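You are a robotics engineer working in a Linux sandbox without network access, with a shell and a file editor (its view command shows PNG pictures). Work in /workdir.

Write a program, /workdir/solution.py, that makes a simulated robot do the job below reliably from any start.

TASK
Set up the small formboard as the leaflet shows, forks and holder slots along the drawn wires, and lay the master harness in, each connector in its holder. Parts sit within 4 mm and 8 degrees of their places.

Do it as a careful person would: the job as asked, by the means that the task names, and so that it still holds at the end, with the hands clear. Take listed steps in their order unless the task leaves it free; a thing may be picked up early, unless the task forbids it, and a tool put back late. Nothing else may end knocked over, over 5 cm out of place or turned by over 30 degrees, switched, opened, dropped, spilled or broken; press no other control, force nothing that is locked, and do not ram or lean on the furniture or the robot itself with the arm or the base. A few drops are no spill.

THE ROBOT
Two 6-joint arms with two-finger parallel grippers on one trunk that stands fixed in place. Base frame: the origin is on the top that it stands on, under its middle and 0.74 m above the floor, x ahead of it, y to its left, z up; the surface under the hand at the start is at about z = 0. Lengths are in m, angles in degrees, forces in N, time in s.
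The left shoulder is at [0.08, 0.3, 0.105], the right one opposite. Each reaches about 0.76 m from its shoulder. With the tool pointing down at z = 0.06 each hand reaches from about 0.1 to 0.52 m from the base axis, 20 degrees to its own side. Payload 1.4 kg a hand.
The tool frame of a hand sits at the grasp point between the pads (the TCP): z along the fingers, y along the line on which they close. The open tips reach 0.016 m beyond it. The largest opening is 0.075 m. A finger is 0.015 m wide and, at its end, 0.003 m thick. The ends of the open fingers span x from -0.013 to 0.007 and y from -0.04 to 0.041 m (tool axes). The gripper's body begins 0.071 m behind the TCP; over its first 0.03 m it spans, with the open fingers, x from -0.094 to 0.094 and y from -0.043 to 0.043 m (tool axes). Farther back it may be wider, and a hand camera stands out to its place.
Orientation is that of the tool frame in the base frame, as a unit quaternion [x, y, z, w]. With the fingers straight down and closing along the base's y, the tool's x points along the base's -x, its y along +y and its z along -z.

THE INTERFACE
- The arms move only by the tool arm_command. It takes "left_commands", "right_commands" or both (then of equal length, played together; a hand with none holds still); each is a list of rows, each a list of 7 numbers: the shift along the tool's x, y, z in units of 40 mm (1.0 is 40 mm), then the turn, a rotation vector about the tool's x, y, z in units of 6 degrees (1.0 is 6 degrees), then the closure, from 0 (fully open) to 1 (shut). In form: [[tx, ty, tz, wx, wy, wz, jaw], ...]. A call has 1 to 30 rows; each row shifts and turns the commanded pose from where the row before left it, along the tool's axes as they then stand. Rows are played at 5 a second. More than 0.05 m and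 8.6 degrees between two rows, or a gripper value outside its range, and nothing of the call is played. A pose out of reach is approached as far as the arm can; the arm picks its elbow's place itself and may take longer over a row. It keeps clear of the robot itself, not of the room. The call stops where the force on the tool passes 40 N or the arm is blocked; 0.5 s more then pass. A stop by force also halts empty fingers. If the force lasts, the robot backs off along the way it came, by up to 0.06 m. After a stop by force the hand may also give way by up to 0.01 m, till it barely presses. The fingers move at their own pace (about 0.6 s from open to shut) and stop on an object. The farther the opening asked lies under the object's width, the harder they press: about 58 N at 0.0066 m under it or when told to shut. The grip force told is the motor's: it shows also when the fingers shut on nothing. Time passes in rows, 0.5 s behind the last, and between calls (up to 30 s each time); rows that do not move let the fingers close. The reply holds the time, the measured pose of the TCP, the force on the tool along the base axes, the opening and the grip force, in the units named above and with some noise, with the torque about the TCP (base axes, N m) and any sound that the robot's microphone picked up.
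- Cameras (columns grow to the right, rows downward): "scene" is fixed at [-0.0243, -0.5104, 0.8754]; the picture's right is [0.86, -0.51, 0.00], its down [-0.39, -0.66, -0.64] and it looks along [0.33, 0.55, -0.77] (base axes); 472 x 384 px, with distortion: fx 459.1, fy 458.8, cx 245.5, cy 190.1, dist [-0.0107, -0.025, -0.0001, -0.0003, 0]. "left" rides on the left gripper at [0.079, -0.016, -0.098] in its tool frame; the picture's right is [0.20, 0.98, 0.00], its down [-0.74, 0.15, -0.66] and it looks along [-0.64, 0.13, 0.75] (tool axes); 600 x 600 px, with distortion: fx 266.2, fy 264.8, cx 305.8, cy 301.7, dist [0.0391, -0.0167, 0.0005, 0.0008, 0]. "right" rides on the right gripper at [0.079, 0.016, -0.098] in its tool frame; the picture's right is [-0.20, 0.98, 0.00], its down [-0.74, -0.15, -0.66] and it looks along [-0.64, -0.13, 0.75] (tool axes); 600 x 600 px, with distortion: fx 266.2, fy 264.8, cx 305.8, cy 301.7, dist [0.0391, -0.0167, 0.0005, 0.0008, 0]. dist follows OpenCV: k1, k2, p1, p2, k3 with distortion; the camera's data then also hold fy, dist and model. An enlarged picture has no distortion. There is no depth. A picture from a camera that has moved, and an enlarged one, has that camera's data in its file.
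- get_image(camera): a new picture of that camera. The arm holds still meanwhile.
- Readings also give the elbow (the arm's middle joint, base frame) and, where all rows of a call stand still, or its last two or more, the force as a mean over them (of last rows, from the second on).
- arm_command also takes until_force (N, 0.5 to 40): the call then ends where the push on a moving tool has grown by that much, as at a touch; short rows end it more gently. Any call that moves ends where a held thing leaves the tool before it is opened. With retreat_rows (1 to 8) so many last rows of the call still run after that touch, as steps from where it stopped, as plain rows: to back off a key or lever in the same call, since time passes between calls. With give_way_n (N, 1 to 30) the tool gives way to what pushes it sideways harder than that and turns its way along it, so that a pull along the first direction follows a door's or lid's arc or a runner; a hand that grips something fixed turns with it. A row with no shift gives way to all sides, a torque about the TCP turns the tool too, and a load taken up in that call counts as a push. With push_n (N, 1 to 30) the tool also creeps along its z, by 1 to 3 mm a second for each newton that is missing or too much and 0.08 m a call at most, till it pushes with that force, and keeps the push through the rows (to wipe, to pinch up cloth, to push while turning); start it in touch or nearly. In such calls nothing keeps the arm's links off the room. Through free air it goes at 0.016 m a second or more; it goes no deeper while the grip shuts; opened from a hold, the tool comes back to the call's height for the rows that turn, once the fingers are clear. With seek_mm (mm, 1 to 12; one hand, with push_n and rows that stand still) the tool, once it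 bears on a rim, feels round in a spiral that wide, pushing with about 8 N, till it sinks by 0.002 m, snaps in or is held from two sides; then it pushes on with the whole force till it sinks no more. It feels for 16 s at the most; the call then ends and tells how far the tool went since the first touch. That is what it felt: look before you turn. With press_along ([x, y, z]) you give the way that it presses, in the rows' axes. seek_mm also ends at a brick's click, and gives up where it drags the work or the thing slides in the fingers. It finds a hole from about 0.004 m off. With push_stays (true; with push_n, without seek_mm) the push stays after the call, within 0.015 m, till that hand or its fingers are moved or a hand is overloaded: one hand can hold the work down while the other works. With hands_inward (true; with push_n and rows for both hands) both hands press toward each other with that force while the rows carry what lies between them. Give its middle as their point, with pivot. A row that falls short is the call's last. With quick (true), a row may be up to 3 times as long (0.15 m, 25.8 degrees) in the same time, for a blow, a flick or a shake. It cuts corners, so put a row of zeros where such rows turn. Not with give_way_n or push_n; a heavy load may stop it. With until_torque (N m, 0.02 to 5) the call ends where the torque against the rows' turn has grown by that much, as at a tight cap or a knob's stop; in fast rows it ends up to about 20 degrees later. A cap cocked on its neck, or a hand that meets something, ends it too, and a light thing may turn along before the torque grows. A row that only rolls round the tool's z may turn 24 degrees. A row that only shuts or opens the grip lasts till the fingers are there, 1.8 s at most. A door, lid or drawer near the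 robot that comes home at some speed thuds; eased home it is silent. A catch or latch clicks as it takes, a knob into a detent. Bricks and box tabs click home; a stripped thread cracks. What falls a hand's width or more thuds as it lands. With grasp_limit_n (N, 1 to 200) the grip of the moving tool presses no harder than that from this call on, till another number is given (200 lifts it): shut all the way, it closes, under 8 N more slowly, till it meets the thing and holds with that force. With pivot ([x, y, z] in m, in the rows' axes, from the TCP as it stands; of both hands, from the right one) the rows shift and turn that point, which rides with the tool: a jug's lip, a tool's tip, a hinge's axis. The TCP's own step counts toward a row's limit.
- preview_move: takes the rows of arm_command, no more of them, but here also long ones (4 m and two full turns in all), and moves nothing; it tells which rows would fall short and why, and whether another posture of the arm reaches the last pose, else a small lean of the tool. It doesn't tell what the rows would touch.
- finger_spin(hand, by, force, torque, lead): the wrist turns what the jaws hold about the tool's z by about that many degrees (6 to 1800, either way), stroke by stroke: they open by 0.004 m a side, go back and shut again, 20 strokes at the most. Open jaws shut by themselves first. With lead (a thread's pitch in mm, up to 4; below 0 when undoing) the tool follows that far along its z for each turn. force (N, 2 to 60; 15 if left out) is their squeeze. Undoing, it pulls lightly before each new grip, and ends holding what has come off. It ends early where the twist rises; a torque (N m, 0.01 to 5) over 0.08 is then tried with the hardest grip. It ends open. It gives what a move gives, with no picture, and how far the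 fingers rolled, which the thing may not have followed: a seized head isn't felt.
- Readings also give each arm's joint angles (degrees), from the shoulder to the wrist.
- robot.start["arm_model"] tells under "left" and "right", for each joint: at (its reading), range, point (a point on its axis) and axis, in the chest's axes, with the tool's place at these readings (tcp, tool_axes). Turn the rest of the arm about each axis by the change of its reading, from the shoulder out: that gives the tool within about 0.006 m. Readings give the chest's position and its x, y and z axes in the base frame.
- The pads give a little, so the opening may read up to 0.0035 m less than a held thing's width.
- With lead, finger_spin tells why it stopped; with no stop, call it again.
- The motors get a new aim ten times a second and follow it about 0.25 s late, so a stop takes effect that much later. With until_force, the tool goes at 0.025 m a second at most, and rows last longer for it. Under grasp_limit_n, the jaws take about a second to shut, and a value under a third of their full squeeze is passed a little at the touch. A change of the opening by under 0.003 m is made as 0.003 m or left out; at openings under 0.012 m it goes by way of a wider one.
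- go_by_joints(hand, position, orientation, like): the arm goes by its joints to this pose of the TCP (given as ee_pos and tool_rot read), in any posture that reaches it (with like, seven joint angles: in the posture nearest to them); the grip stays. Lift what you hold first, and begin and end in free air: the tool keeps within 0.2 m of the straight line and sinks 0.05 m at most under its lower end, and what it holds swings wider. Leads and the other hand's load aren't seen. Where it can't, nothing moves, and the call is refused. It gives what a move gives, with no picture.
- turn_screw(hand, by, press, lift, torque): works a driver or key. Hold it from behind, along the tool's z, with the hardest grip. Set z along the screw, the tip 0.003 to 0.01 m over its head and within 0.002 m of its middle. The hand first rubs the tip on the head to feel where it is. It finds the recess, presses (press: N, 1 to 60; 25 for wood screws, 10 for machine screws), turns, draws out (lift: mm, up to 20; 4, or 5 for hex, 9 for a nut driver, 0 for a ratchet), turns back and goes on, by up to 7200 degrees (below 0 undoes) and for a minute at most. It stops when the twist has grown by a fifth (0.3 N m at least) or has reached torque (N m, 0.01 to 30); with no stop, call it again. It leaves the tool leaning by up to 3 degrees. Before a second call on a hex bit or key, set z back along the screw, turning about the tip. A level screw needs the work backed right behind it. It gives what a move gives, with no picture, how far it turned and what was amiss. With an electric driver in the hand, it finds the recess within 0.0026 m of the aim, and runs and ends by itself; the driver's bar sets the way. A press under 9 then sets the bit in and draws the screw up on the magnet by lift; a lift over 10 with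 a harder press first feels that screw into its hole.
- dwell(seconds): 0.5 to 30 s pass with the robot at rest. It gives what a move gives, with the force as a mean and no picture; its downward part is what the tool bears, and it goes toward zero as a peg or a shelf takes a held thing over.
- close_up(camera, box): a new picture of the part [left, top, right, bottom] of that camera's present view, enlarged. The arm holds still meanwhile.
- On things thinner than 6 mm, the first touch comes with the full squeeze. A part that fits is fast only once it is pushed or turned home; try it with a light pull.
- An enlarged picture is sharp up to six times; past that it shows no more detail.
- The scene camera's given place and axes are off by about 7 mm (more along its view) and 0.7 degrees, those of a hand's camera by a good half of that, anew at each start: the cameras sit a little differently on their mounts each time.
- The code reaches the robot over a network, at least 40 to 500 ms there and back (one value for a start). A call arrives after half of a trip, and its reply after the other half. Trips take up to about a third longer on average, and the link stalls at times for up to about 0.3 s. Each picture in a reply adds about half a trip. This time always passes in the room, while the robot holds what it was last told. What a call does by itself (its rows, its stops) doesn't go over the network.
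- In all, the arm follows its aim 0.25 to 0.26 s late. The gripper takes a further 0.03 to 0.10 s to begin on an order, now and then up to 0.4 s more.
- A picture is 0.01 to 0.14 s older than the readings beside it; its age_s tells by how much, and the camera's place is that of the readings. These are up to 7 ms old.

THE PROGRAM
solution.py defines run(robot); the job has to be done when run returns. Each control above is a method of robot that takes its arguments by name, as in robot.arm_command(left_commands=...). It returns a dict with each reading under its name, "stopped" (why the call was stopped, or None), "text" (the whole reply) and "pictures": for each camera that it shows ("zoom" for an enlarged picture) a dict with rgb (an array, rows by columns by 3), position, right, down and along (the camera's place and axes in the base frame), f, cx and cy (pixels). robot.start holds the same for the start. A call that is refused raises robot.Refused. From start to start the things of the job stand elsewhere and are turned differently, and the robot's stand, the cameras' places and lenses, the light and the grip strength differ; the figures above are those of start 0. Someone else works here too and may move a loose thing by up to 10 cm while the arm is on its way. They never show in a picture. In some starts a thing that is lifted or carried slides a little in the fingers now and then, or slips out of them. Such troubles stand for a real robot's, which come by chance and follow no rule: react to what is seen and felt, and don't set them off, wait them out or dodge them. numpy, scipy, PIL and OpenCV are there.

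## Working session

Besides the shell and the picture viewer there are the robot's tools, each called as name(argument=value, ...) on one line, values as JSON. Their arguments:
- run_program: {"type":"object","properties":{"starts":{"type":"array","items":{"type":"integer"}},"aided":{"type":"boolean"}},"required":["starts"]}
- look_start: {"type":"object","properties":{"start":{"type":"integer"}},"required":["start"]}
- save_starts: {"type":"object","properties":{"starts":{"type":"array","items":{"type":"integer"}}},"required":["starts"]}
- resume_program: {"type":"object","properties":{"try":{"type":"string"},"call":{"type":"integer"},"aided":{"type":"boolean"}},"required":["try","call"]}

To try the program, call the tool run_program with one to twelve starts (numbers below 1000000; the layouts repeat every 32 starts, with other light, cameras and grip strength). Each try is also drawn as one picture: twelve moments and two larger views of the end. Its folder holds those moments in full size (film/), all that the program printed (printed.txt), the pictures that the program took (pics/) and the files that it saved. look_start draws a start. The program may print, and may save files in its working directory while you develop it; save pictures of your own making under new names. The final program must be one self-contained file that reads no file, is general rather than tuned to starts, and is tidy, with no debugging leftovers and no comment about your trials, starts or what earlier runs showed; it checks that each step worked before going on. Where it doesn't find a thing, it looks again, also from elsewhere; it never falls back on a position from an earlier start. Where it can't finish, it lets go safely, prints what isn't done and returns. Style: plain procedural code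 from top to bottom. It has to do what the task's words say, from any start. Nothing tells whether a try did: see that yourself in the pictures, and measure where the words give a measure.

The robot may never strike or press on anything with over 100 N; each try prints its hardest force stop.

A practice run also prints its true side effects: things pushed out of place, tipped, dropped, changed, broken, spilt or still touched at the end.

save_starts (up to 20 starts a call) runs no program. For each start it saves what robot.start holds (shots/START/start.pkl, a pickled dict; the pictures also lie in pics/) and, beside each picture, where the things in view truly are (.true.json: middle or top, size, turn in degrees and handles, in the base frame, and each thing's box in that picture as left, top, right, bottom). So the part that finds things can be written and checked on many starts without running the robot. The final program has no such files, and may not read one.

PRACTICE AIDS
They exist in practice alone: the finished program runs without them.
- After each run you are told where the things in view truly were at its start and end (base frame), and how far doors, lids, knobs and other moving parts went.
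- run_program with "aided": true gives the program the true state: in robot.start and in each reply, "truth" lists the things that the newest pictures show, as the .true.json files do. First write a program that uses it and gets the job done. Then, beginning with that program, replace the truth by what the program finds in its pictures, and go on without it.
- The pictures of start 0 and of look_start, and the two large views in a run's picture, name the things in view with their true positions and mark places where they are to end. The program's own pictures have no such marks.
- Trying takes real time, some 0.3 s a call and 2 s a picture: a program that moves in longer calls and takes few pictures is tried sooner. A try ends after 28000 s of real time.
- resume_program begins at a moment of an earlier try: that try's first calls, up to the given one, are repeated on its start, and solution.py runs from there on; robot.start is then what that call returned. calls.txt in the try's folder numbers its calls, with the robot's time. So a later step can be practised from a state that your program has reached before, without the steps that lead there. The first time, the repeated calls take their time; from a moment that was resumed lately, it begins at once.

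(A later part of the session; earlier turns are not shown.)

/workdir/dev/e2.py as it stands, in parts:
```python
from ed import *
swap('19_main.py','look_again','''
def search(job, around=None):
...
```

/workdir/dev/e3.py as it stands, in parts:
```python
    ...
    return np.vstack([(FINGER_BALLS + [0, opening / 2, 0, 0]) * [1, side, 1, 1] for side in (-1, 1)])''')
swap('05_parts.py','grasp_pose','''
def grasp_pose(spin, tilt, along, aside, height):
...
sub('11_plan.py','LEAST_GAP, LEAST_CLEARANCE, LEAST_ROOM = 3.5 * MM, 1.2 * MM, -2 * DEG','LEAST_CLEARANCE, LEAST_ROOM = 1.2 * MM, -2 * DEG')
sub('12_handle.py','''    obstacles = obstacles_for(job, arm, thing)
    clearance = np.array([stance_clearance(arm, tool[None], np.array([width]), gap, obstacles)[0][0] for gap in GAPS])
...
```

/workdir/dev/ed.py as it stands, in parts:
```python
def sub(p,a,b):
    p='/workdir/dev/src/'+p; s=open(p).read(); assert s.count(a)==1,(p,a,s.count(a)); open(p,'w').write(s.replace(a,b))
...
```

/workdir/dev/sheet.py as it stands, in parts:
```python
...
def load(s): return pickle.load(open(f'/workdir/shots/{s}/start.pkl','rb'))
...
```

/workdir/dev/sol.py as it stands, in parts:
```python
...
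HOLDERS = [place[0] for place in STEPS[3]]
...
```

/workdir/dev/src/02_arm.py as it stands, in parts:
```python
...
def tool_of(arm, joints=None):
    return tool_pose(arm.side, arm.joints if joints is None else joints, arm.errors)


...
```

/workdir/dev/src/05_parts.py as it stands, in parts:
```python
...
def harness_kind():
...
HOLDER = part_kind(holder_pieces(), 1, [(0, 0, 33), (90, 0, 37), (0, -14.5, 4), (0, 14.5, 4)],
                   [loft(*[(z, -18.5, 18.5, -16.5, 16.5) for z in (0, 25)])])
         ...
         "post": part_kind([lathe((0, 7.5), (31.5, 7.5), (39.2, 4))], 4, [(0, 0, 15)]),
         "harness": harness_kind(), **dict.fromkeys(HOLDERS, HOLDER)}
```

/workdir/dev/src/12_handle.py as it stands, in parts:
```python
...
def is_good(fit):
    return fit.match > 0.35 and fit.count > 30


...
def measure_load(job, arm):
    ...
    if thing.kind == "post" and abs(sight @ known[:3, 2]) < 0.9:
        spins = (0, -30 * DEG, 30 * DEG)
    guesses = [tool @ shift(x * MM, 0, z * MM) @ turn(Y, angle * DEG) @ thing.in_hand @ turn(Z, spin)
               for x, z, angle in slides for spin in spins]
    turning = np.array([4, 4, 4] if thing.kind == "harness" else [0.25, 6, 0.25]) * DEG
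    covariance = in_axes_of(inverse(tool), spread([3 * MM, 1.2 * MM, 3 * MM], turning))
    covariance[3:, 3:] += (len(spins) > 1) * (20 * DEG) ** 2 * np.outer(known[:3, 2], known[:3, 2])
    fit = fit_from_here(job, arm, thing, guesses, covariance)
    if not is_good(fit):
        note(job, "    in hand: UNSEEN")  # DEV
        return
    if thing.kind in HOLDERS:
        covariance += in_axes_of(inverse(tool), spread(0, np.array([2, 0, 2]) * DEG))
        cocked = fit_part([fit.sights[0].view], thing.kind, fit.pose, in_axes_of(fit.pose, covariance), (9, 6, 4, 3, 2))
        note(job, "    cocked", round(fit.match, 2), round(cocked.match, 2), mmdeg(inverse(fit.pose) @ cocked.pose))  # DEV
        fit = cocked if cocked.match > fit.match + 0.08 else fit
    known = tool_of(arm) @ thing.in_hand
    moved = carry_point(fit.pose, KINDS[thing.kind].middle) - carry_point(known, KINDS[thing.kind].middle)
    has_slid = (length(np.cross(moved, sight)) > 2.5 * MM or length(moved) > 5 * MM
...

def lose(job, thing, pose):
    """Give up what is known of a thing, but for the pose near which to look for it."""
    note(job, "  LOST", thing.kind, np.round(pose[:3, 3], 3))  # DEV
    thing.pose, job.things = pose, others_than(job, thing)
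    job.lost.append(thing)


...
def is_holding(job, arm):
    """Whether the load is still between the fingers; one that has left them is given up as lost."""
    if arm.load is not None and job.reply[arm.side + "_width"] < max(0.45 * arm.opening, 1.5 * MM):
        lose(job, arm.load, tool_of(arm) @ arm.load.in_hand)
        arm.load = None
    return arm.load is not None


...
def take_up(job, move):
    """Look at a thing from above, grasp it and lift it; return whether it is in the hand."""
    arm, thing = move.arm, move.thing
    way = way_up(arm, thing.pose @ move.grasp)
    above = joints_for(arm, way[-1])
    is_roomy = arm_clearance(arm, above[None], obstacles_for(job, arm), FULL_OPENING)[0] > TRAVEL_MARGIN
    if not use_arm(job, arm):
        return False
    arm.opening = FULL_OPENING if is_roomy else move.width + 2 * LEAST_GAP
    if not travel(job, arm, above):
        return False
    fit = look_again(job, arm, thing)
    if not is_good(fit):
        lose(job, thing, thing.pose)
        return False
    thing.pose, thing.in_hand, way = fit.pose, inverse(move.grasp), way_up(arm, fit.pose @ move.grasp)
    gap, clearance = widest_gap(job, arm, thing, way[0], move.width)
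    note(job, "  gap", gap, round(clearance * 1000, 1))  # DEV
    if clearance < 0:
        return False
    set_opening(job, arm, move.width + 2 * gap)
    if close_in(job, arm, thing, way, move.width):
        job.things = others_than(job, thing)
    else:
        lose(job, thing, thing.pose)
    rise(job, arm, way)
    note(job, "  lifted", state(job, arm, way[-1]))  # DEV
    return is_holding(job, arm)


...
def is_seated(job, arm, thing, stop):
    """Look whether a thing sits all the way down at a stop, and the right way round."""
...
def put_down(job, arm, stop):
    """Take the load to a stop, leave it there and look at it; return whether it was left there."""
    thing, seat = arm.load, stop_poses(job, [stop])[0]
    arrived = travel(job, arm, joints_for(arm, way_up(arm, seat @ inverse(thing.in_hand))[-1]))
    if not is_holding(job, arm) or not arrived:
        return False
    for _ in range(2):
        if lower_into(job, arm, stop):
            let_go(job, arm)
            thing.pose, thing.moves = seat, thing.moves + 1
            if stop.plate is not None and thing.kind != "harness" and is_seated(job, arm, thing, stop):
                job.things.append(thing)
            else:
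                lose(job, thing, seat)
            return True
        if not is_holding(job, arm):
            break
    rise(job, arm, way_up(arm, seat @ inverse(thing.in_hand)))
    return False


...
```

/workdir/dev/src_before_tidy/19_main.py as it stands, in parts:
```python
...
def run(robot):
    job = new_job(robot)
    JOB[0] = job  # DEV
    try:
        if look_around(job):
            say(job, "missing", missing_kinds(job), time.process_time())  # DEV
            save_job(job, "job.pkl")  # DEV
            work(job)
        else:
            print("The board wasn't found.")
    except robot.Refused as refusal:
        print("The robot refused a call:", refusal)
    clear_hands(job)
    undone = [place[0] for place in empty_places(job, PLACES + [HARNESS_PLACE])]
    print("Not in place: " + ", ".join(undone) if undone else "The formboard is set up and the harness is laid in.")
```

View /workdir/dev/v/m.png

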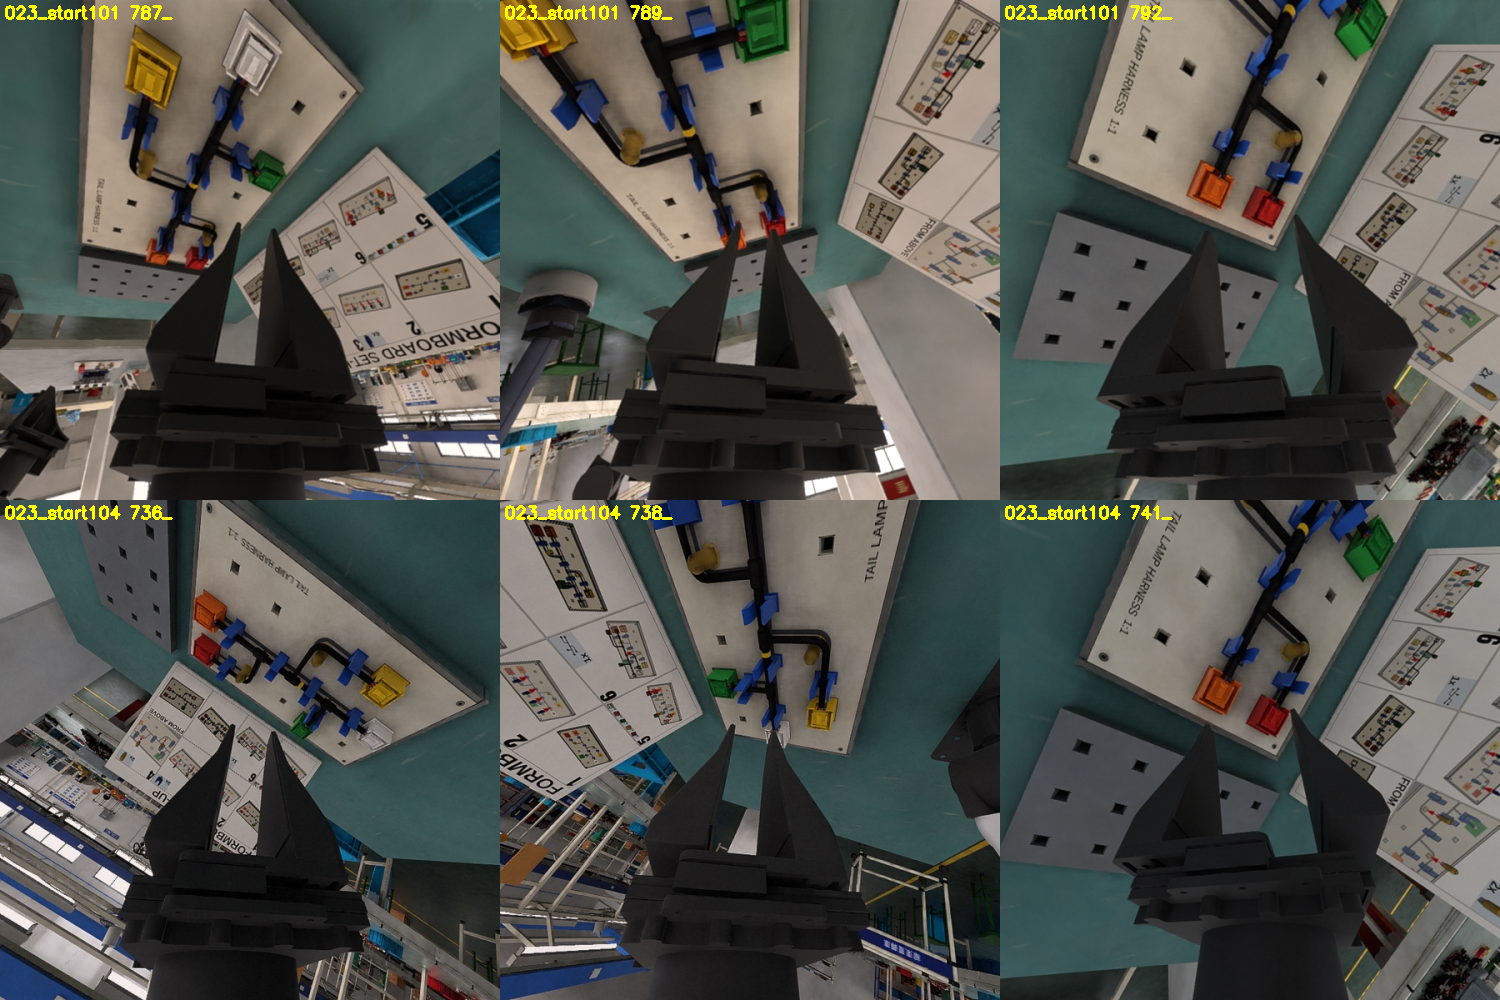

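View /workdir/dev/v/leaf.png

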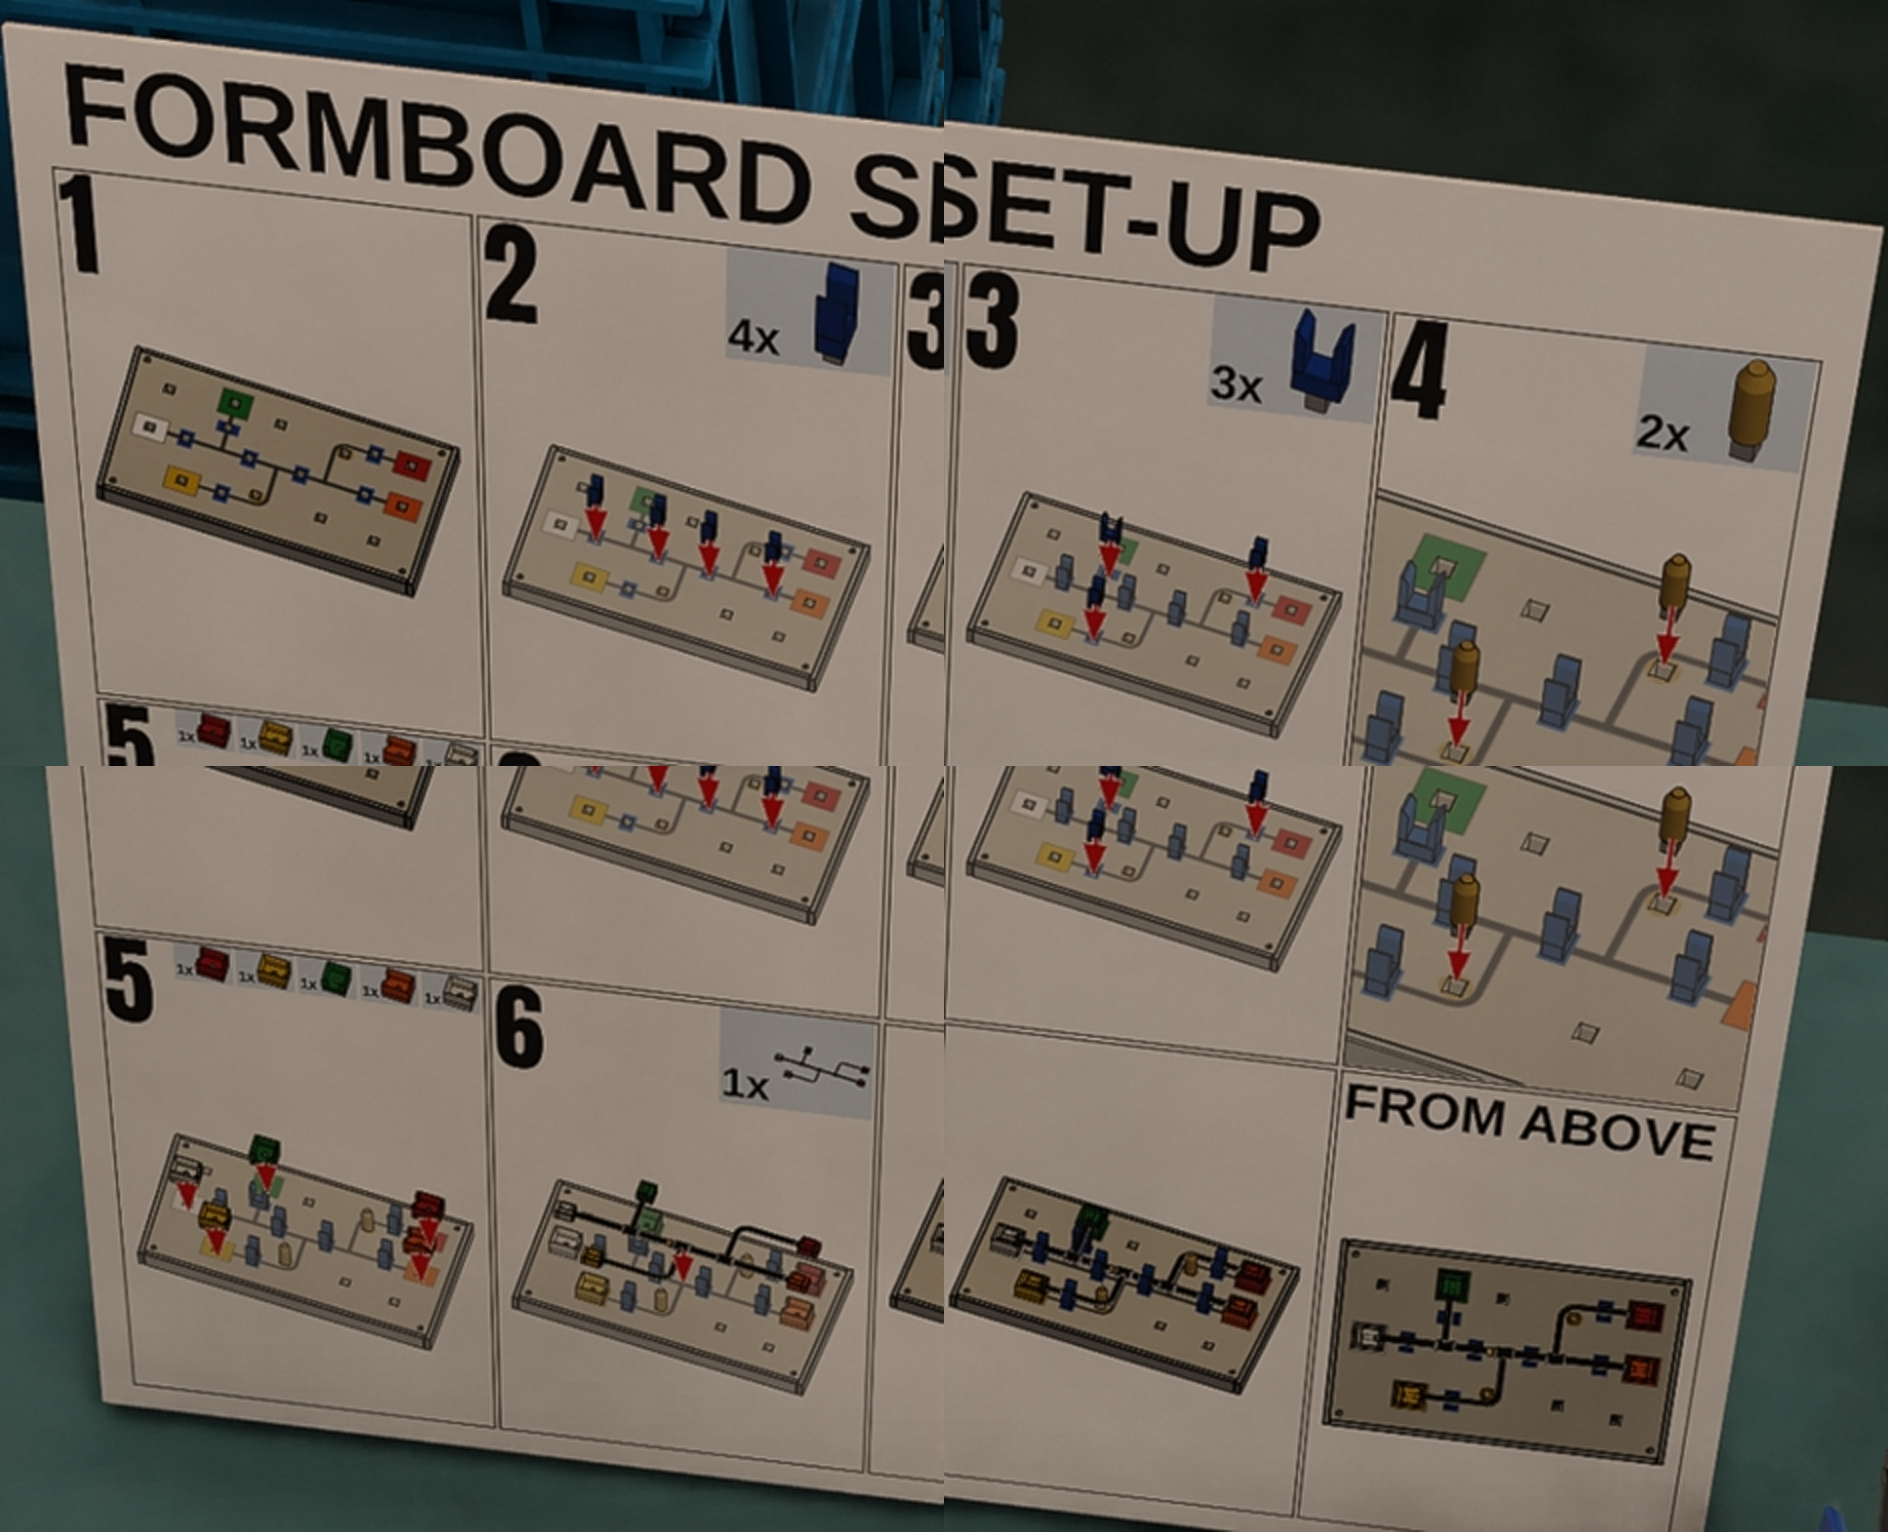

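```bash
cd /workdir/runs; head -c 1500 023_start101/calls.txt; echo; tail -n 5 023_start101/calls.txt | cut -c1-200; ls 023_start101/film
```

```text
1 2.6 s arm_command
2 4.7 s arm_command
3 4.7 s close_up
4 10.3 s arm_command
5 10.4 s close_up
6 16.3 s arm_command
7 16.4 s close_up
8 20.1 s arm_command
9 20.2 s close_up
10 25.1 s arm_command
11 25.2 s close_up
12 29.8 s arm_command
13 29.9 s close_up
14 34.8 s arm_command
15 34.9 s close_up
16 39.7 s arm_command
17 39.8 s close_up
18 46.9 s arm_command
19 47.9 s arm_command
20 48.0 s close_up
21 52.4 s arm_command
22 52.5 s close_up
23 55.9 s arm_command
24 60.3 s arm_command
25 60.4 s close_up
26 62.5 s arm_command
27 62.6 s close_up
28 67.5 s arm_command
29 67.6 s close_up
30 72.0 s arm_command
31 72.1 s close_up
32 75.9 s arm_command
33 76.0 s close_up
34 81.8 s arm_command
35 81.9 s close_up
36 85.5 s arm_command
37 85.6 s close_up
38 88.8 s arm_command
39 88.9 s close_up
40 94.9 s arm_command
41 95.0 s close_up
42 97.4 s arm_command
43 97.5 s close_up
44 102.9 s arm_command
45 103.0 s close_up
46 110.5 s arm_command
47 110.7 s close_up
48 113.2 s arm_command
49 113.3 s close_up
50 116.4 s arm_command
51 116.5 s close_up
52 120.4 s arm_command
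53 120.5 s close_up
54 124.7 s arm_command
55 124.8 s close_up
56 127.5 s arm_command
57 127.6 s close_up
58 131.6 s arm_command
59 131.7 s close_up
60 134.3 s arm_command
61 134.4 s close_up
62 137.7 s arm_command
63 137.8 s close_up
64 143.4 s arm_command
65 143.5 s close_up
66 146.2 s arm_command
67 146.3 s close_up
68 151.0 s arm_command
69 151.1 s close_up
70 154.2 s arm_command
71 154.3 s close_up
72 157.9 s arm_command
7
733 1463.3 s close_up
734 1468.7 s arm_command
735 1472.5 s arm_command
736 1472.6 s close_up
737 1480.3 s arm_command
00_0s.png
01_52s.png
02_95s.png
03_143s.png
04_238s.png
05_336s.png
06_498s.png
07_685s.png
08_941s.png
09_1100s.png
10_1297s.png
11_1480s.png
```

```bash
cd /workdir/dev; cat > /tmp/e.py <<'EOF'
from ed import *
sub('05_parts.py','''         "harness": harness_kind(), **dict.fromkeys(HOLDERS, HOLDER)}
''','''         "harness": harness_kind(), **dict.fromkeys(HOLDERS, HOLDER)}


def name_of(kind):
    return kind + " holder" if kind in HOLDERS else kind
''')
sub('12_handle.py','''def lose(job, thing, pose):
    """Give up what is known of a thing, but for the pose near which to look for it."""
''','''def lose(job, thing, pose, mishap=None):
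    """Give up what is known of a thing, but for the pose near which to look for it."""
    if mishap:
        print(f"The {name_of(thing.kind)} {mishap}; looking for it again.")
''')
sub('12_handle.py','''        lose(job, arm.load, tool_of(arm) @ arm.load.in_hand)
''','''        lose(job, arm.load, tool_of(arm) @ arm.load.in_hand, "has slipped out of the fingers")
''')
sub('12_handle.py','''    if not is_good(fit):
        lose(job, thing, thing.pose)
''','''    if not is_good(fit):
        lose(job, thing, thing.pose, "isn't seen where it was")
''')
sub('12_handle.py','''    else:
        lose(job, thing, thing.pose)
    rise''','''    else:
        lose(job, thing, thing.pose, "couldn't be grasped")
    rise''')
sub('12_handle.py','''            if stop.plate is not None and thing.kind != "harness" and is_seated(job, arm, thing, stop):
                job.things.append(thing)
            else:
                lose(job, thing, seat)
''','''            if stop.plate is None or thing.kind == "harness":
                lose(job, thing, seat)
            elif is_seated(job, arm, thing, stop):
                job.things.append(thing)
            else:
                lose(job, thing, seat, "isn't seen to sit in its hole")
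''')
sub('12_handle.py','''        if not is_holding(job, arm):
            break
    rise''','''        if not is_holding(job, arm):
            break
        print(f"The {name_of(thing.kind)} didn't go in.")
    rise''')
sub('19_main.py','undone = [place[0] for place in','undone = [name_of(place[0]) for place in')
EOF
PYTHONPATH=. python3 /tmp/e.py; python3 build.py t2; grep -n "def put_down" -A 26 src/12_handle.py
```

```text
262:def put_down(job, arm, stop):
263-    """Take the load to a stop, leave it there and look at it; return whether it was left there."""
264-    thing, seat = arm.load, stop_poses(job, [stop])[0]
265-    arrived = travel(job, arm, joints_for(arm, way_up(arm, seat @ inverse(thing.in_hand))[-1]))
266-    if not is_holding(job, arm) or not arrived:
267-        return False
268-    for _ in range(2):
269-        if lower_into(job, arm, stop):
270-            let_go(job, arm)
271-            thing.pose, thing.moves = seat, thing.moves + 1
272-            if stop.plate is None or thing.kind == "harness":
273-                lose(job, thing, seat)
274-            elif is_seated(job, arm, thing, stop):
275-                job.things.append(thing)
276-            else:
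277-                lose(job, thing, seat, "isn't seen to sit in its hole")
278-            return True
279-        if not is_holding(job, arm):
280-            break
281-        print(f"The {name_of(thing.kind)} didn't go in.")
282-    rise(job, arm, way_up(arm, seat @ inverse(thing.in_hand)))
283-    return False
284-
285-
286-def lay_down(job, arm, tool):
287-    """Lower the load toward a pose of the tool till it touches, and let go of it."""
288-    thing, way = arm.load, way_up(arm, tool)
```

run_program(starts=[106,107,108,109,110,111,112,113], aided=true)

```text
start 106: the program ran to its end; ended at 1761 s after 770 calls; force stops 0; side effects: none; picture: runs/024_start106/film.png
truly, at the start (base frame, m): routing fork middle [0.152, -0.227, 0.027], turned 54.0 degrees; routing fork middle [0.076, -0.439, 0.027], turned -124.0 degrees; routing fork middle [0.546, -0.246, 0.027], turned 22.0 degrees; routing fork middle [0.493, -0.123, 0.027], turned -114.0 degrees; routing fork middle [0.401, -0.218, 0.027], turned 103.0 degrees; routing fork middle [0.477, -0.193, 0.027], turned 170.0 degrees; routing fork middle [0.187, -0.045, 0.027], turned 80.0 degrees; corner post middle [0.519, -0.201, 0.027], turned -87.0 degrees; corner post middle [0.35, -0.393, 0.034], turned -90.0 degrees; connector holder middle [0.63, -0.275, 0.02], turned -112.0 degrees; connector holder middle [0.565, -0.349, 0.02], turned 119.0 degrees; connector holder middle [0.295, -0.469, 0.02], turned -28.0 degrees; connector holder middle [0.409, -0.494, 0.02], turned -4.0 degrees; connector holder middle [0.477, -0.451, 0.02], turned -167.0 degrees; master harness middle [0.349, 0.368, 0.009], turned -48.0 degrees; fixture block middle [0.35, -0.335, 0.011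], turned -90.0 degrees
truly, at the end (base frame, m): routing fork middle [0.4, -0.108, 0.039], turned 90.0 degrees; routing fork middle [0.33, -0.112, 0.039], turned 90.0 degrees; routing fork middle [0.368, 0.07, 0.039], turned 0.0 degrees; routing fork middle [0.26, 0.055, 0.039], turned -90.0 degrees; routing fork middle [0.33, -0.03, 0.039], turned -90.0 degrees; routing fork middle [0.33, 0.035, 0.039], turned -90.0 degrees; routing fork middle [0.33, 0.115, 0.039], turned 90.0 degrees; corner post middle [0.386, -0.074, 0.039], turned -90.0 degrees; corner post middle [0.274, 0.014, 0.039], turned -90.0 degrees; connector holder middle [0.33, 0.16, 0.032], turned 90.0 degrees; connector holder middle [0.33, -0.16, 0.032], turned -90.0 degrees; connector holder middle [0.41, 0.07, 0.032], turned 0.0 degrees; connector holder middle [0.26, 0.105, 0.032], turned 90.0 degrees; connector holder middle [0.4, -0.155, 0.032], turned -90.0 degrees; master harness middle [0.338, 0.001, 0.045], turned -90.0 degrees; fixture block middle [0.35, -0.335, 0.011], turned -90.0 degrees
[254 708s] missing [] 162.353801533
The formboard is set up and the harness is laid in.
[770 1761s] end cpu 281 {'LOST': 1, 'SETBACK': 0, 'SEARCH': 2, 'STUCK': 0, 'UNSEEN': 0, 'slid': 1, 'seek_mm': 0, 'SHIFTED': 0}

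start 107: the program ran to its end; ended at 1543 s after 693 calls; force stops 0; side effects: none; picture: runs/024_start107/film.png
truly, at the start (base frame, m): routing fork middle [0.272, -0.027, 0.017], turned -90.0 degrees; routing fork middle [0.31, -0.28, 0.027], turned 80.0 degrees; routing fork middle [0.539, -0.256, 0.027], turned 87.0 degrees; routing fork middle [0.463, -0.268, 0.027], turned -14.0 degrees; routing fork middle [0.071, -0.101, 0.027], turned 22.0 degrees; routing fork middle [0.429, -0.033, 0.027], turned 77.0 degrees; routing fork middle [0.147, -0.103, 0.027], turned 99.0 degrees; corner post middle [0.478, 0.191, 0.027], turned -39.0 degrees; corner post middle [0.008, -0.174, 0.007], turned 46.0 degrees; connector holder middle [0.534, -0.159, 0.02], turned -178.0 degrees; connector holder middle [0.124, 0.033, 0.02], turned 102.0 degrees; connector holder middle [0.496, 0.04, 0.02], turned -80.0 degrees; connector holder middle [0.232, -0.031, 0.017], turned 90.0 degrees; connector holder middle [0.379, -0.274, 0.02], turned 152.0 degrees; master harness middle [0.189, 0.576, 0.009], turned 29.0 degrees; fixture block middle [0.35, -0.135, 0.011], turned -90.0 degrees
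truly, at the end (base frame, m): routing fork middle [0.26, 0.255, 0.039], turned -90.0 degrees; routing fork middle [0.33, 0.088, 0.039], turned 90.0 degrees; routing fork middle [0.4, 0.092, 0.039], turned 90.0 degrees; routing fork middle [0.33, 0.17, 0.039], turned 90.0 degrees; routing fork middle [0.33, 0.315, 0.039], turned 90.0 degrees; routing fork middle [0.368, 0.27, 0.039], turned -180.0 degrees; routing fork middle [0.33, 0.235, 0.039], turned 90.0 degrees; corner post middle [0.274, 0.214, 0.039], turned 180.0 degrees; corner post middle [0.386, 0.126, 0.039], turned 90.0 degrees; connector holder middle [0.33, 0.36, 0.032], turned 90.0 degrees; connector holder middle [0.33, 0.04, 0.032], turned -90.0 degrees; connector holder middle [0.41, 0.27, 0.032], turned 0.0 degrees; connector holder middle [0.26, 0.305, 0.032], turned 90.0 degrees; connector holder middle [0.4, 0.045, 0.032], turned -90.0 degrees; master harness middle [0.335, 0.201, 0.045], turned -90.0 degrees; fixture block middle [0.35, -0.135, 0.011], turned -90.0 degrees
[154 464s] missing [] 117.147933089
The formboard is set up and the harness is laid in.
[693 1543s] end cpu 264 {'LOST': 1, 'SETBACK': 0, 'SEARCH': 1, 'STUCK': 0, 'UNSEEN': 0, 'slid': 0, 'seek_mm': 0, 'SHIFTED': 0}

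start 108: the program ran to its end; ended at 1533 s after 697 calls; force stops 0; side effects: none; picture: runs/024_start108/film.png
truly, at the start (base frame, m): routing fork middle [0.489, 0.039, 0.027], turned -179.0 degrees; routing fork middle [0.306, -0.28, 0.027], turned -101.0 degrees; routing fork middle [0.421, -0.019, 0.027], turned 46.0 degrees; routing fork middle [0.544, -0.145, 0.027], turned -21.0 degrees; routing fork middle [0.35, -0.296, 0.027], turned 148.0 degrees; routing fork middle [0.139, -0.261, 0.027], turned 138.0 degrees; routing fork middle [0.568, -0.212, 0.027], turned 60.0 degrees; corner post middle [0.643, -0.091, 0.027], turned 44.0 degrees; corner post middle [0.247, -0.316, 0.027], turned -4.0 degrees; connector holder middle [0.087, 0.063, 0.02], turned -138.0 degrees; connector holder middle [0.592, -0.08, 0.02], turned -153.0 degrees; connector holder middle [0.13, -0.131, 0.02], turned 127.0 degrees; connector holder middle [0.083, -0.031, 0.02], turned 71.0 degrees; connector holder middle [0.239, -0.024, 0.02], turned 167.0 degrees; master harness middle [0.316, 0.616, 0.009], turned -93.0 degrees; fixture block middle [0.35, -0.135, 0.011], turned -90.0 degrees
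truly, at the end (base frame, m): routing fork middle [0.4, 0.092, 0.039], turned 90.0 degrees; routing fork middle [0.33, 0.088, 0.039], turned -90.0 degrees; routing fork middle [0.33, 0.315, 0.039], turned 90.0 degrees; routing fork middle [0.33, 0.235, 0.039], turned -90.0 degrees; routing fork middle [0.33, 0.17, 0.039], turned -90.0 degrees; routing fork middle [0.368, 0.27, 0.039], turned 0.0 degrees; routing fork middle [0.26, 0.255, 0.039], turned 90.0 degrees; corner post middle [0.386, 0.126, 0.039], turned 0.0 degrees; corner post middle [0.274, 0.214, 0.039], turned 0.0 degrees; connector holder middle [0.33, 0.36, 0.032], turned 90.0 degrees; connector holder middle [0.33, 0.04, 0.032], turned -90.0 degrees; connector holder middle [0.41, 0.27, 0.032], turned 0.0 degrees; connector holder middle [0.26, 0.305, 0.032], turned 90.0 degrees; connector holder middle [0.4, 0.045, 0.032], turned -90.0 degrees; master harness middle [0.337, 0.2, 0.045], turned -90.0 degrees; fixture block middle [0.35, -0.135, 0.011], turned -90.0 degrees
[162 474s] missing [] 118.020563363
The formboard is set up and the harness is laid in.
[697 1533s] end cpu 238 {'LOST': 1, 'SETBACK': 0, 'SEARCH': 1, 'STUCK': 0, 'UNSEEN': 0, 'slid': 2, 'seek_mm': 0, 'SHIFTED': 0}

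start 109: the program ran to its end; ended at 1632 s after 794 calls; force stops 0; side effects: none; picture: runs/024_start109/film.png
truly, at the start (base frame, m): routing fork middle [0.134, -0.035, 0.027], turned -94.0 degrees; routing fork middle [0.503, 0.087, 0.027], turned -89.0 degrees; routing fork middle [0.384, -0.301, 0.027], turned 162.0 degrees; routing fork middle [0.587, -0.134, 0.027], turned 69.0 degrees; routing fork middle [0.505, -0.272, 0.027], turned 12.0 degrees; routing fork middle [0.307, -0.283, 0.027], turned -109.0 degrees; routing fork middle [0.095, -0.109, 0.027], turned -23.0 degrees; corner post middle [0.154, -0.242, 0.027], turned 127.0 degrees; corner post middle [0.307, -0.327, 0.027], turned -37.0 degrees; connector holder middle [0.256, -0.279, 0.02], turned 84.0 degrees; connector holder middle [0.431, -0.03, 0.016], turned 3.0 degrees; connector holder middle [0.571, -0.068, 0.02], turned -126.0 degrees; connector holder middle [0.348, -0.026, 0.02], turned 83.0 degrees; connector holder middle [0.157, 0.138, 0.02], turned 48.0 degrees; master harness middle [0.41, 0.627, 0.009], turned 104.0 degrees; fixture block middle [0.35, -0.135, 0.011], turned -90.0 degrees
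truly, at the end (base frame, m): routing fork middle [0.33, 0.315, 0.039], turned 90.0 degrees; routing fork middle [0.368, 0.269, 0.04], turned 0.0 degrees; routing fork middle [0.33, 0.17, 0.039], turned -90.0 degrees; routing fork middle [0.26, 0.255, 0.039], turned 90.0 degrees; routing fork middle [0.4, 0.092, 0.039], turned 90.0 degrees; routing fork middle [0.33, 0.088, 0.039], turned -90.0 degrees; routing fork middle [0.33, 0.235, 0.039], turned -90.0 degrees; corner post middle [0.274, 0.214, 0.039], turned -90.0 degrees; corner post middle [0.386, 0.126, 0.039], turned -90.0 degrees; connector holder middle [0.33, 0.36, 0.032], turned 90.0 degrees; connector holder middle [0.33, 0.04, 0.032], turned -90.0 degrees; connector holder middle [0.41, 0.27, 0.032], turned 0.0 degrees; connector holder middle [0.26, 0.305, 0.032], turned 90.0 degrees; connector holder middle [0.4, 0.045, 0.032], turned -90.0 degrees; master harness middle [0.335, 0.198, 0.045], turned -90.0 degrees; fixture block middle [0.35, -0.135, 0.011], turned -90.0 degrees
[163 442s] missing [] 122.065222424
The green holder has slipped out of the fingers; looking for it again.
The formboard is set up and the harness is laid in.
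[794 1632s] end cpu 277 {'LOST': 3, 'SETBACK': 1, 'SEARCH': 2, 'STUCK': 0, 'UNSEEN': 0, 'slid': 1, 'seek_mm': 1, 'SHIFTED': 0}

start 110: the program ran to its end; ended at 1717 s after 859 calls; force stops 0; side effects: none; picture: runs/024_start110/film.png
truly, at the start (base frame, m): routing fork middle [0.355, -0.363, 0.012], turned -2.0 degrees; routing fork middle [0.48, -0.108, 0.027], turned -165.0 degrees; routing fork middle [0.345, -0.122, 0.027], turned -142.0 degrees; routing fork middle [0.57, -0.194, 0.027], turned 152.0 degrees; routing fork middle [0.406, -0.373, 0.027], turned -146.0 degrees; routing fork middle [0.166, -0.031, 0.007], turned -178.0 degrees; routing fork middle [0.132, -0.164, 0.027], turned 13.0 degrees; corner post middle [0.105, 0.062, 0.027], turned 8.0 degrees; corner post middle [0.486, -0.068, 0.027], turned -81.0 degrees; connector holder middle [0.269, -0.41, 0.02], turned 8.0 degrees; connector holder middle [0.132, -0.081, 0.02], turned -59.0 degrees; connector holder middle [0.056, -0.147, 0.02], turned -51.0 degrees; connector holder middle [0.513, -0.177, 0.02], turned -111.0 degrees; connector holder middle [0.521, -0.311, 0.017], turned 99.0 degrees; master harness middle [0.304, 0.518, 0.009], turned -140.0 degrees; fixture block middle [0.35, -0.235, 0.011], turned -90.0 degrees
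truly, at the end (base frame, m): routing fork middle [0.26, 0.155, 0.039], turned 90.0 degrees; routing fork middle [0.33, 0.215, 0.039], turned -90.0 degrees; routing fork middle [0.33, 0.135, 0.039], turned -90.0 degrees; routing fork middle [0.4, -0.008, 0.039], turned -90.0 degrees; routing fork middle [0.33, -0.012, 0.039], turned -90.0 degrees; routing fork middle [0.368, 0.17, 0.039], turned 0.0 degrees; routing fork middle [0.33, 0.07, 0.039], turned 90.0 degrees; corner post middle [0.274, 0.114, 0.039], turned -90.0 degrees; corner post middle [0.386, 0.026, 0.039], turned -90.0 degrees; connector holder middle [0.33, 0.26, 0.032], turned 90.0 degrees; connector holder middle [0.33, -0.06, 0.032], turned -90.0 degrees; connector holder middle [0.41, 0.17, 0.032], turned 0.0 degrees; connector holder middle [0.26, 0.205, 0.032], turned 89.0 degrees; connector holder middle [0.4, -0.055, 0.032], turned -90.0 degrees; master harness middle [0.337, 0.1, 0.045], turned -90.0 degrees; fixture block middle [0.35, -0.235, 0.011], turned -90.0 degrees
[157 428s] missing [] 118.345088204
The formboard is set up and the harness is laid in.
[859 1717s] end cpu 315 {'LOST': 3, 'SETBACK': 1, 'SEARCH': 1, 'STUCK': 0, 'UNSEEN': 0, 'slid': 3, 'seek_mm': 2, 'SHIFTED': 0}

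start 111: the program ran to its end; ended at 1765 s after 931 calls; force stops 0; side effects: none; picture: runs/024_start111/film.png
truly, at the start (base frame, m): routing fork middle [0.081, 0.091, 0.027], turned -55.0 degrees; routing fork middle [0.559, -0.057, 0.027], turned 37.0 degrees; routing fork middle [0.483, 0.06, 0.027], turned 127.0 degrees; routing fork middle [0.331, -0.017, 0.027], turned 123.0 degrees; routing fork middle [0.073, -0.153, 0.027], turned 5.0 degrees; routing fork middle [0.148, 0.074, 0.027], turned -95.0 degrees; routing fork middle [0.39, -0.267, 0.027], turned -155.0 degrees; corner post middle [0.146, -0.021, 0.027], turned -162.0 degrees; corner post middle [0.167, -0.244, 0.027], turned -169.0 degrees; connector holder middle [0.521, -0.278, 0.02], turned 36.0 degrees; connector holder middle [0.497, -0.018, 0.017], turned -15.0 degrees; connector holder middle [0.281, -0.336, 0.02], turned -160.0 degrees; connector holder middle [0.491, 0.173, 0.02], turned -161.0 degrees; connector holder middle [0.542, -0.169, 0.02], turned 44.0 degrees; master harness middle [0.307, 0.569, 0.009], turned -162.0 degrees; fixture block middle [0.35, -0.135, 0.011], turned -90.0 degrees
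truly, at the end (base frame, m): routing fork middle [0.33, 0.235, 0.039], turned 90.0 degrees; routing fork middle [0.4, 0.092, 0.039], turned 90.0 degrees; routing fork middle [0.368, 0.27, 0.039], turned -180.0 degrees; routing fork middle [0.33, 0.17, 0.039], turned 90.0 degrees; routing fork middle [0.26, 0.255, 0.039], turned 90.0 degrees; routing fork middle [0.33, 0.315, 0.039], turned -90.0 degrees; routing fork middle [0.33, 0.088, 0.039], turned -90.0 degrees; corner post middle [0.274, 0.214, 0.039], turned 90.0 degrees; corner post middle [0.386, 0.126, 0.039], turned -90.0 degrees; connector holder middle [0.33, 0.04, 0.032], turned -90.0 degrees; connector holder middle [0.41, 0.27, 0.032], turned 0.0 degrees; connector holder middle [0.26, 0.305, 0.032], turned 90.0 degrees; connector holder middle [0.4, 0.045, 0.032], turned -90.0 degrees; master harness middle [0.336, 0.199, 0.045], turned -90.0 degrees; fixture block middle [0.35, -0.135, 0.011], turned -90.0 degrees
[232 577s] missing [] 132.980959589
The formboard is set up and the harness is laid in.
[931 1765s] end cpu 323 {'LOST': 3, 'SETBACK': 1, 'SEARCH': 3, 'STUCK': 0, 'UNSEEN': 0, 'slid': 0, 'seek_mm': 0, 'SHIFTED': 0}

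start 112: the program ran to its end; ended at 2891 s after 1191 calls; force stops 0; side effects: none; picture: runs/024_start112/film.png
truly, at the start (base frame, m): routing fork middle [0.576, -0.08, 0.027], turned 123.0 degrees; routing fork middle [0.169, -0.148, 0.027], turned 33.0 degrees; routing fork middle [0.088, -0.149, 0.007], turned 111.0 degrees; routing fork middle [0.497, 0.137, 0.027], turned -116.0 degrees; routing fork middle [0.121, -0.245, 0.027], turned -35.0 degrees; routing fork middle [0.37, -0.319, 0.027], turned -173.0 degrees; routing fork middle [0.355, -0.08, 0.013], turned 62.0 degrees; corner post middle [0.318, -0.308, 0.027], turned 24.0 degrees; corner post middle [0.164, -0.303, 0.027], turned -1.0 degrees; connector holder middle [0.532, -0.024, 0.02], turned 132.0 degrees; connector holder middle [0.286, -0.081, 0.017], turned -88.0 degrees; connector holder middle [0.651, -0.113, 0.02], turned -161.0 degrees; connector holder middle [0.166, 0.018, 0.02], turned 21.0 degrees; connector holder middle [0.095, -0.041, 0.02], turned 132.0 degrees; master harness middle [0.352, 0.548, 0.009], turned -66.0 degrees; fixture block middle [0.35, -0.185, 0.011], turned -90.0 degrees
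truly, at the end (base frame, m): routing fork middle [0.33, 0.185, 0.039], turned 90.0 degrees; routing fork middle [0.33, 0.12, 0.039], turned 90.0 degrees; routing fork middle [0.26, 0.205, 0.039], turned -90.0 degrees; routing fork middle [0.33, 0.265, 0.039], turned -90.0 degrees; routing fork middle [0.4, 0.042, 0.039], turned -90.0 degrees; routing fork middle [0.33, 0.038, 0.039], turned -90.0 degrees; routing fork middle [0.368, 0.22, 0.039], turned 0.0 degrees; corner post middle [0.386, 0.076, 0.039], turned -180.0 degrees; corner post middle [0.274, 0.164, 0.039], turned -180.0 degrees; connector holder middle [0.33, 0.31, 0.032], turned 90.0 degrees; connector holder middle [0.33, -0.01, 0.032], turned -90.0 degrees; connector holder middle [0.41, 0.22, 0.032], turned 0.0 degrees; connector holder middle [0.26, 0.255, 0.032], turned 90.0 degrees; connector holder middle [0.4, -0.005, 0.032], turned -90.0 degrees; master harness middle [0.337, 0.149, 0.045], turned -90.0 degrees; fixture block middle [0.35, -0.185, 0.011], turned -90.0 degrees
[328 935s] missing [] 187.762951649
The post isn't seen where it was; looking for it again.
The yellow holder has slipped out of the fingers; looking for it again.
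The formboard is set up and the harness is laid in.
[1191 2891s] end cpu 488 {'LOST': 4, 'SETBACK': 2, 'SEARCH': 7, 'STUCK': 1, 'UNSEEN': 1, 'slid': 1, 'seek_mm': 0, 'SHIFTED': 0}

start 113: the program ran to its end; ended at 2111 s after 1001 calls; force stops 0; side effects: none; picture: runs/024_start113/film.png
truly, at the start (base frame, m): routing fork middle [0.114, -0.097, 0.027], turned 44.0 degrees; routing fork middle [0.034, -0.168, 0.027], turned -156.0 degrees; routing fork middle [0.384, -0.245, 0.027], turned 75.0 degrees; routing fork middle [0.468, 0.058, 0.027], turned -78.0 degrees; routing fork middle [0.188, 0.165, 0.027], turned 143.0 degrees; routing fork middle [0.653, -0.073, 0.027], turned 154.0 degrees; routing fork middle [0.234, -0.254, 0.027], turned 79.0 degrees; corner post middle [0.319, -0.281, 0.027], turned -113.0 degrees; corner post middle [0.25, -0.326, 0.027], turned -160.0 degrees; connector holder middle [0.13, -0.245, 0.02], turned -79.0 degrees; connector holder middle [0.117, 0.029, 0.02], turned -39.0 degrees; connector holder middle [0.271, -0.03, 0.017], turned -90.0 degrees; connector holder middle [0.448, -0.03, 0.017], turned 91.0 degrees; connector holder middle [0.578, -0.137, 0.02], turned -62.0 degrees; master harness middle [0.278, 0.576, 0.009], turned -13.0 degrees; fixture block middle [0.35, -0.135, 0.011], turned -90.0 degrees
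truly, at the end (base frame, m): routing fork middle [0.33, 0.315, 0.039], turned 90.0 degrees; routing fork middle [0.33, 0.17, 0.039], turned 90.0 degrees; routing fork middle [0.368, 0.27, 0.039], turned 0.0 degrees; routing fork middle [0.26, 0.255, 0.039], turned 90.0 degrees; routing fork middle [0.33, 0.088, 0.039], turned 90.0 degrees; corner post middle [0.274, 0.214, 0.039], turned -90.0 degrees; connector holder middle [0.33, 0.36, 0.032], turned 90.0 degrees; connector holder middle [0.41, 0.27, 0.032], turned 0.0 degrees; connector holder middle [0.26, 0.305, 0.032], turned 90.0 degrees; connector holder middle [0.614, -0.184, 0.019], turned -98.0 degrees; master harness middle [0.278, 0.576, 0.009], turned -13.0 degrees; fixture block middle [0.35, -0.135, 0.011], turned -90.0 degrees
[265 663s] missing [] 173.37200898
The red holder couldn't be grasped; looking for it again.
Not in place: red holder, harness
[1001 2111s] end cpu 456 {'LOST': 1, 'SETBACK': 4, 'SEARCH': 6, 'STUCK': 4, 'UNSEEN': 0, 'slid': 0, 'seek_mm': 0, 'SHIFTED': 0}
```

```bash
cd /workdir; ls runs | tail -20; wc -l runs/024_start113/log.txt; cat runs/024_start113/printed.txt | tail -60
```

```text
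021_start8
022_start33
022_start34
022_start37
022_start40
022_start47
023_start100
023_start101
023_start102
023_start103
023_start104
023_start105
024_start106
024_start107
024_start108
024_start109
024_start110
024_start111
024_start112
024_start113
370 runs/024_start113/log.txt
[265 663s] missing [] 173.37200898
The red holder couldn't be grasped; looking for it again.
Not in place: red holder, harness
[1001 2111s] end cpu 456 {'LOST': 1, 'SETBACK': 4, 'SEARCH': 6, 'STUCK': 4, 'UNSEEN': 0, 'slid': 0, 'seek_mm': 0, 'SHIFTED': 0}
```

```bash
cd /workdir/dev; wc -l src/*.py; ls
```

```text
   113 src/01_head.py
   108 src/02_arm.py
   205 src/03_shapes.py
   236 src/04_vision.py
   140 src/05_parts.py
   117 src/06_clear.py
   162 src/07_move.py
   163 src/08_calibrate.py
   210 src/09_survey.py
   225 src/10_inspect.py
   254 src/11_plan.py
   340 src/12_handle.py
   115 src/19_main.py
  2388 total
backup_011.py
baseview.py
baseview2.py
bench.py
board0.py
body.py
body2.py
bodyS.pkl
bodyfit.py
bodyfit2.py
bodyfit3.py
build.py
cal.pkl
closeups.py
dbg.py
dims.py
dims2.py
e1.py
e10.py
e10c.py
e11.py
e12.py
e13.py
e14.py
e15.py
e16.py
e17.py
e18.py
e19.py
e2.py
e20.pkl
e20.py
e21.pkl
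e21.py
e22.py
e3.py
e4.py
e5.py
e6.py
e7.py
e8.py
e9.py
ed.py
feas.py
final_v1.py
fric.py
hv.py
kin.py
kview.py
lastpics.py
layout_runs.pkl
mem.py
mont.py
mv.py
o1.txt
o2.txt
park.py
park2.py
parttest.py
plansim.py
plantest.py
probe_view.py
rec.py
s4.py
sheet.py
sol.py
sol_old.py
solrec.py
spots.npy
spots.py
src
src_before_tidy
stats.py
stops.py
t1.py
t17.py
t2.py
t3.py
t4.py
t5.py
t6.py
t7.py
tails
v
vis0.py
white_a.pkl
white_old.pkl
whites.pkl
why.py
```

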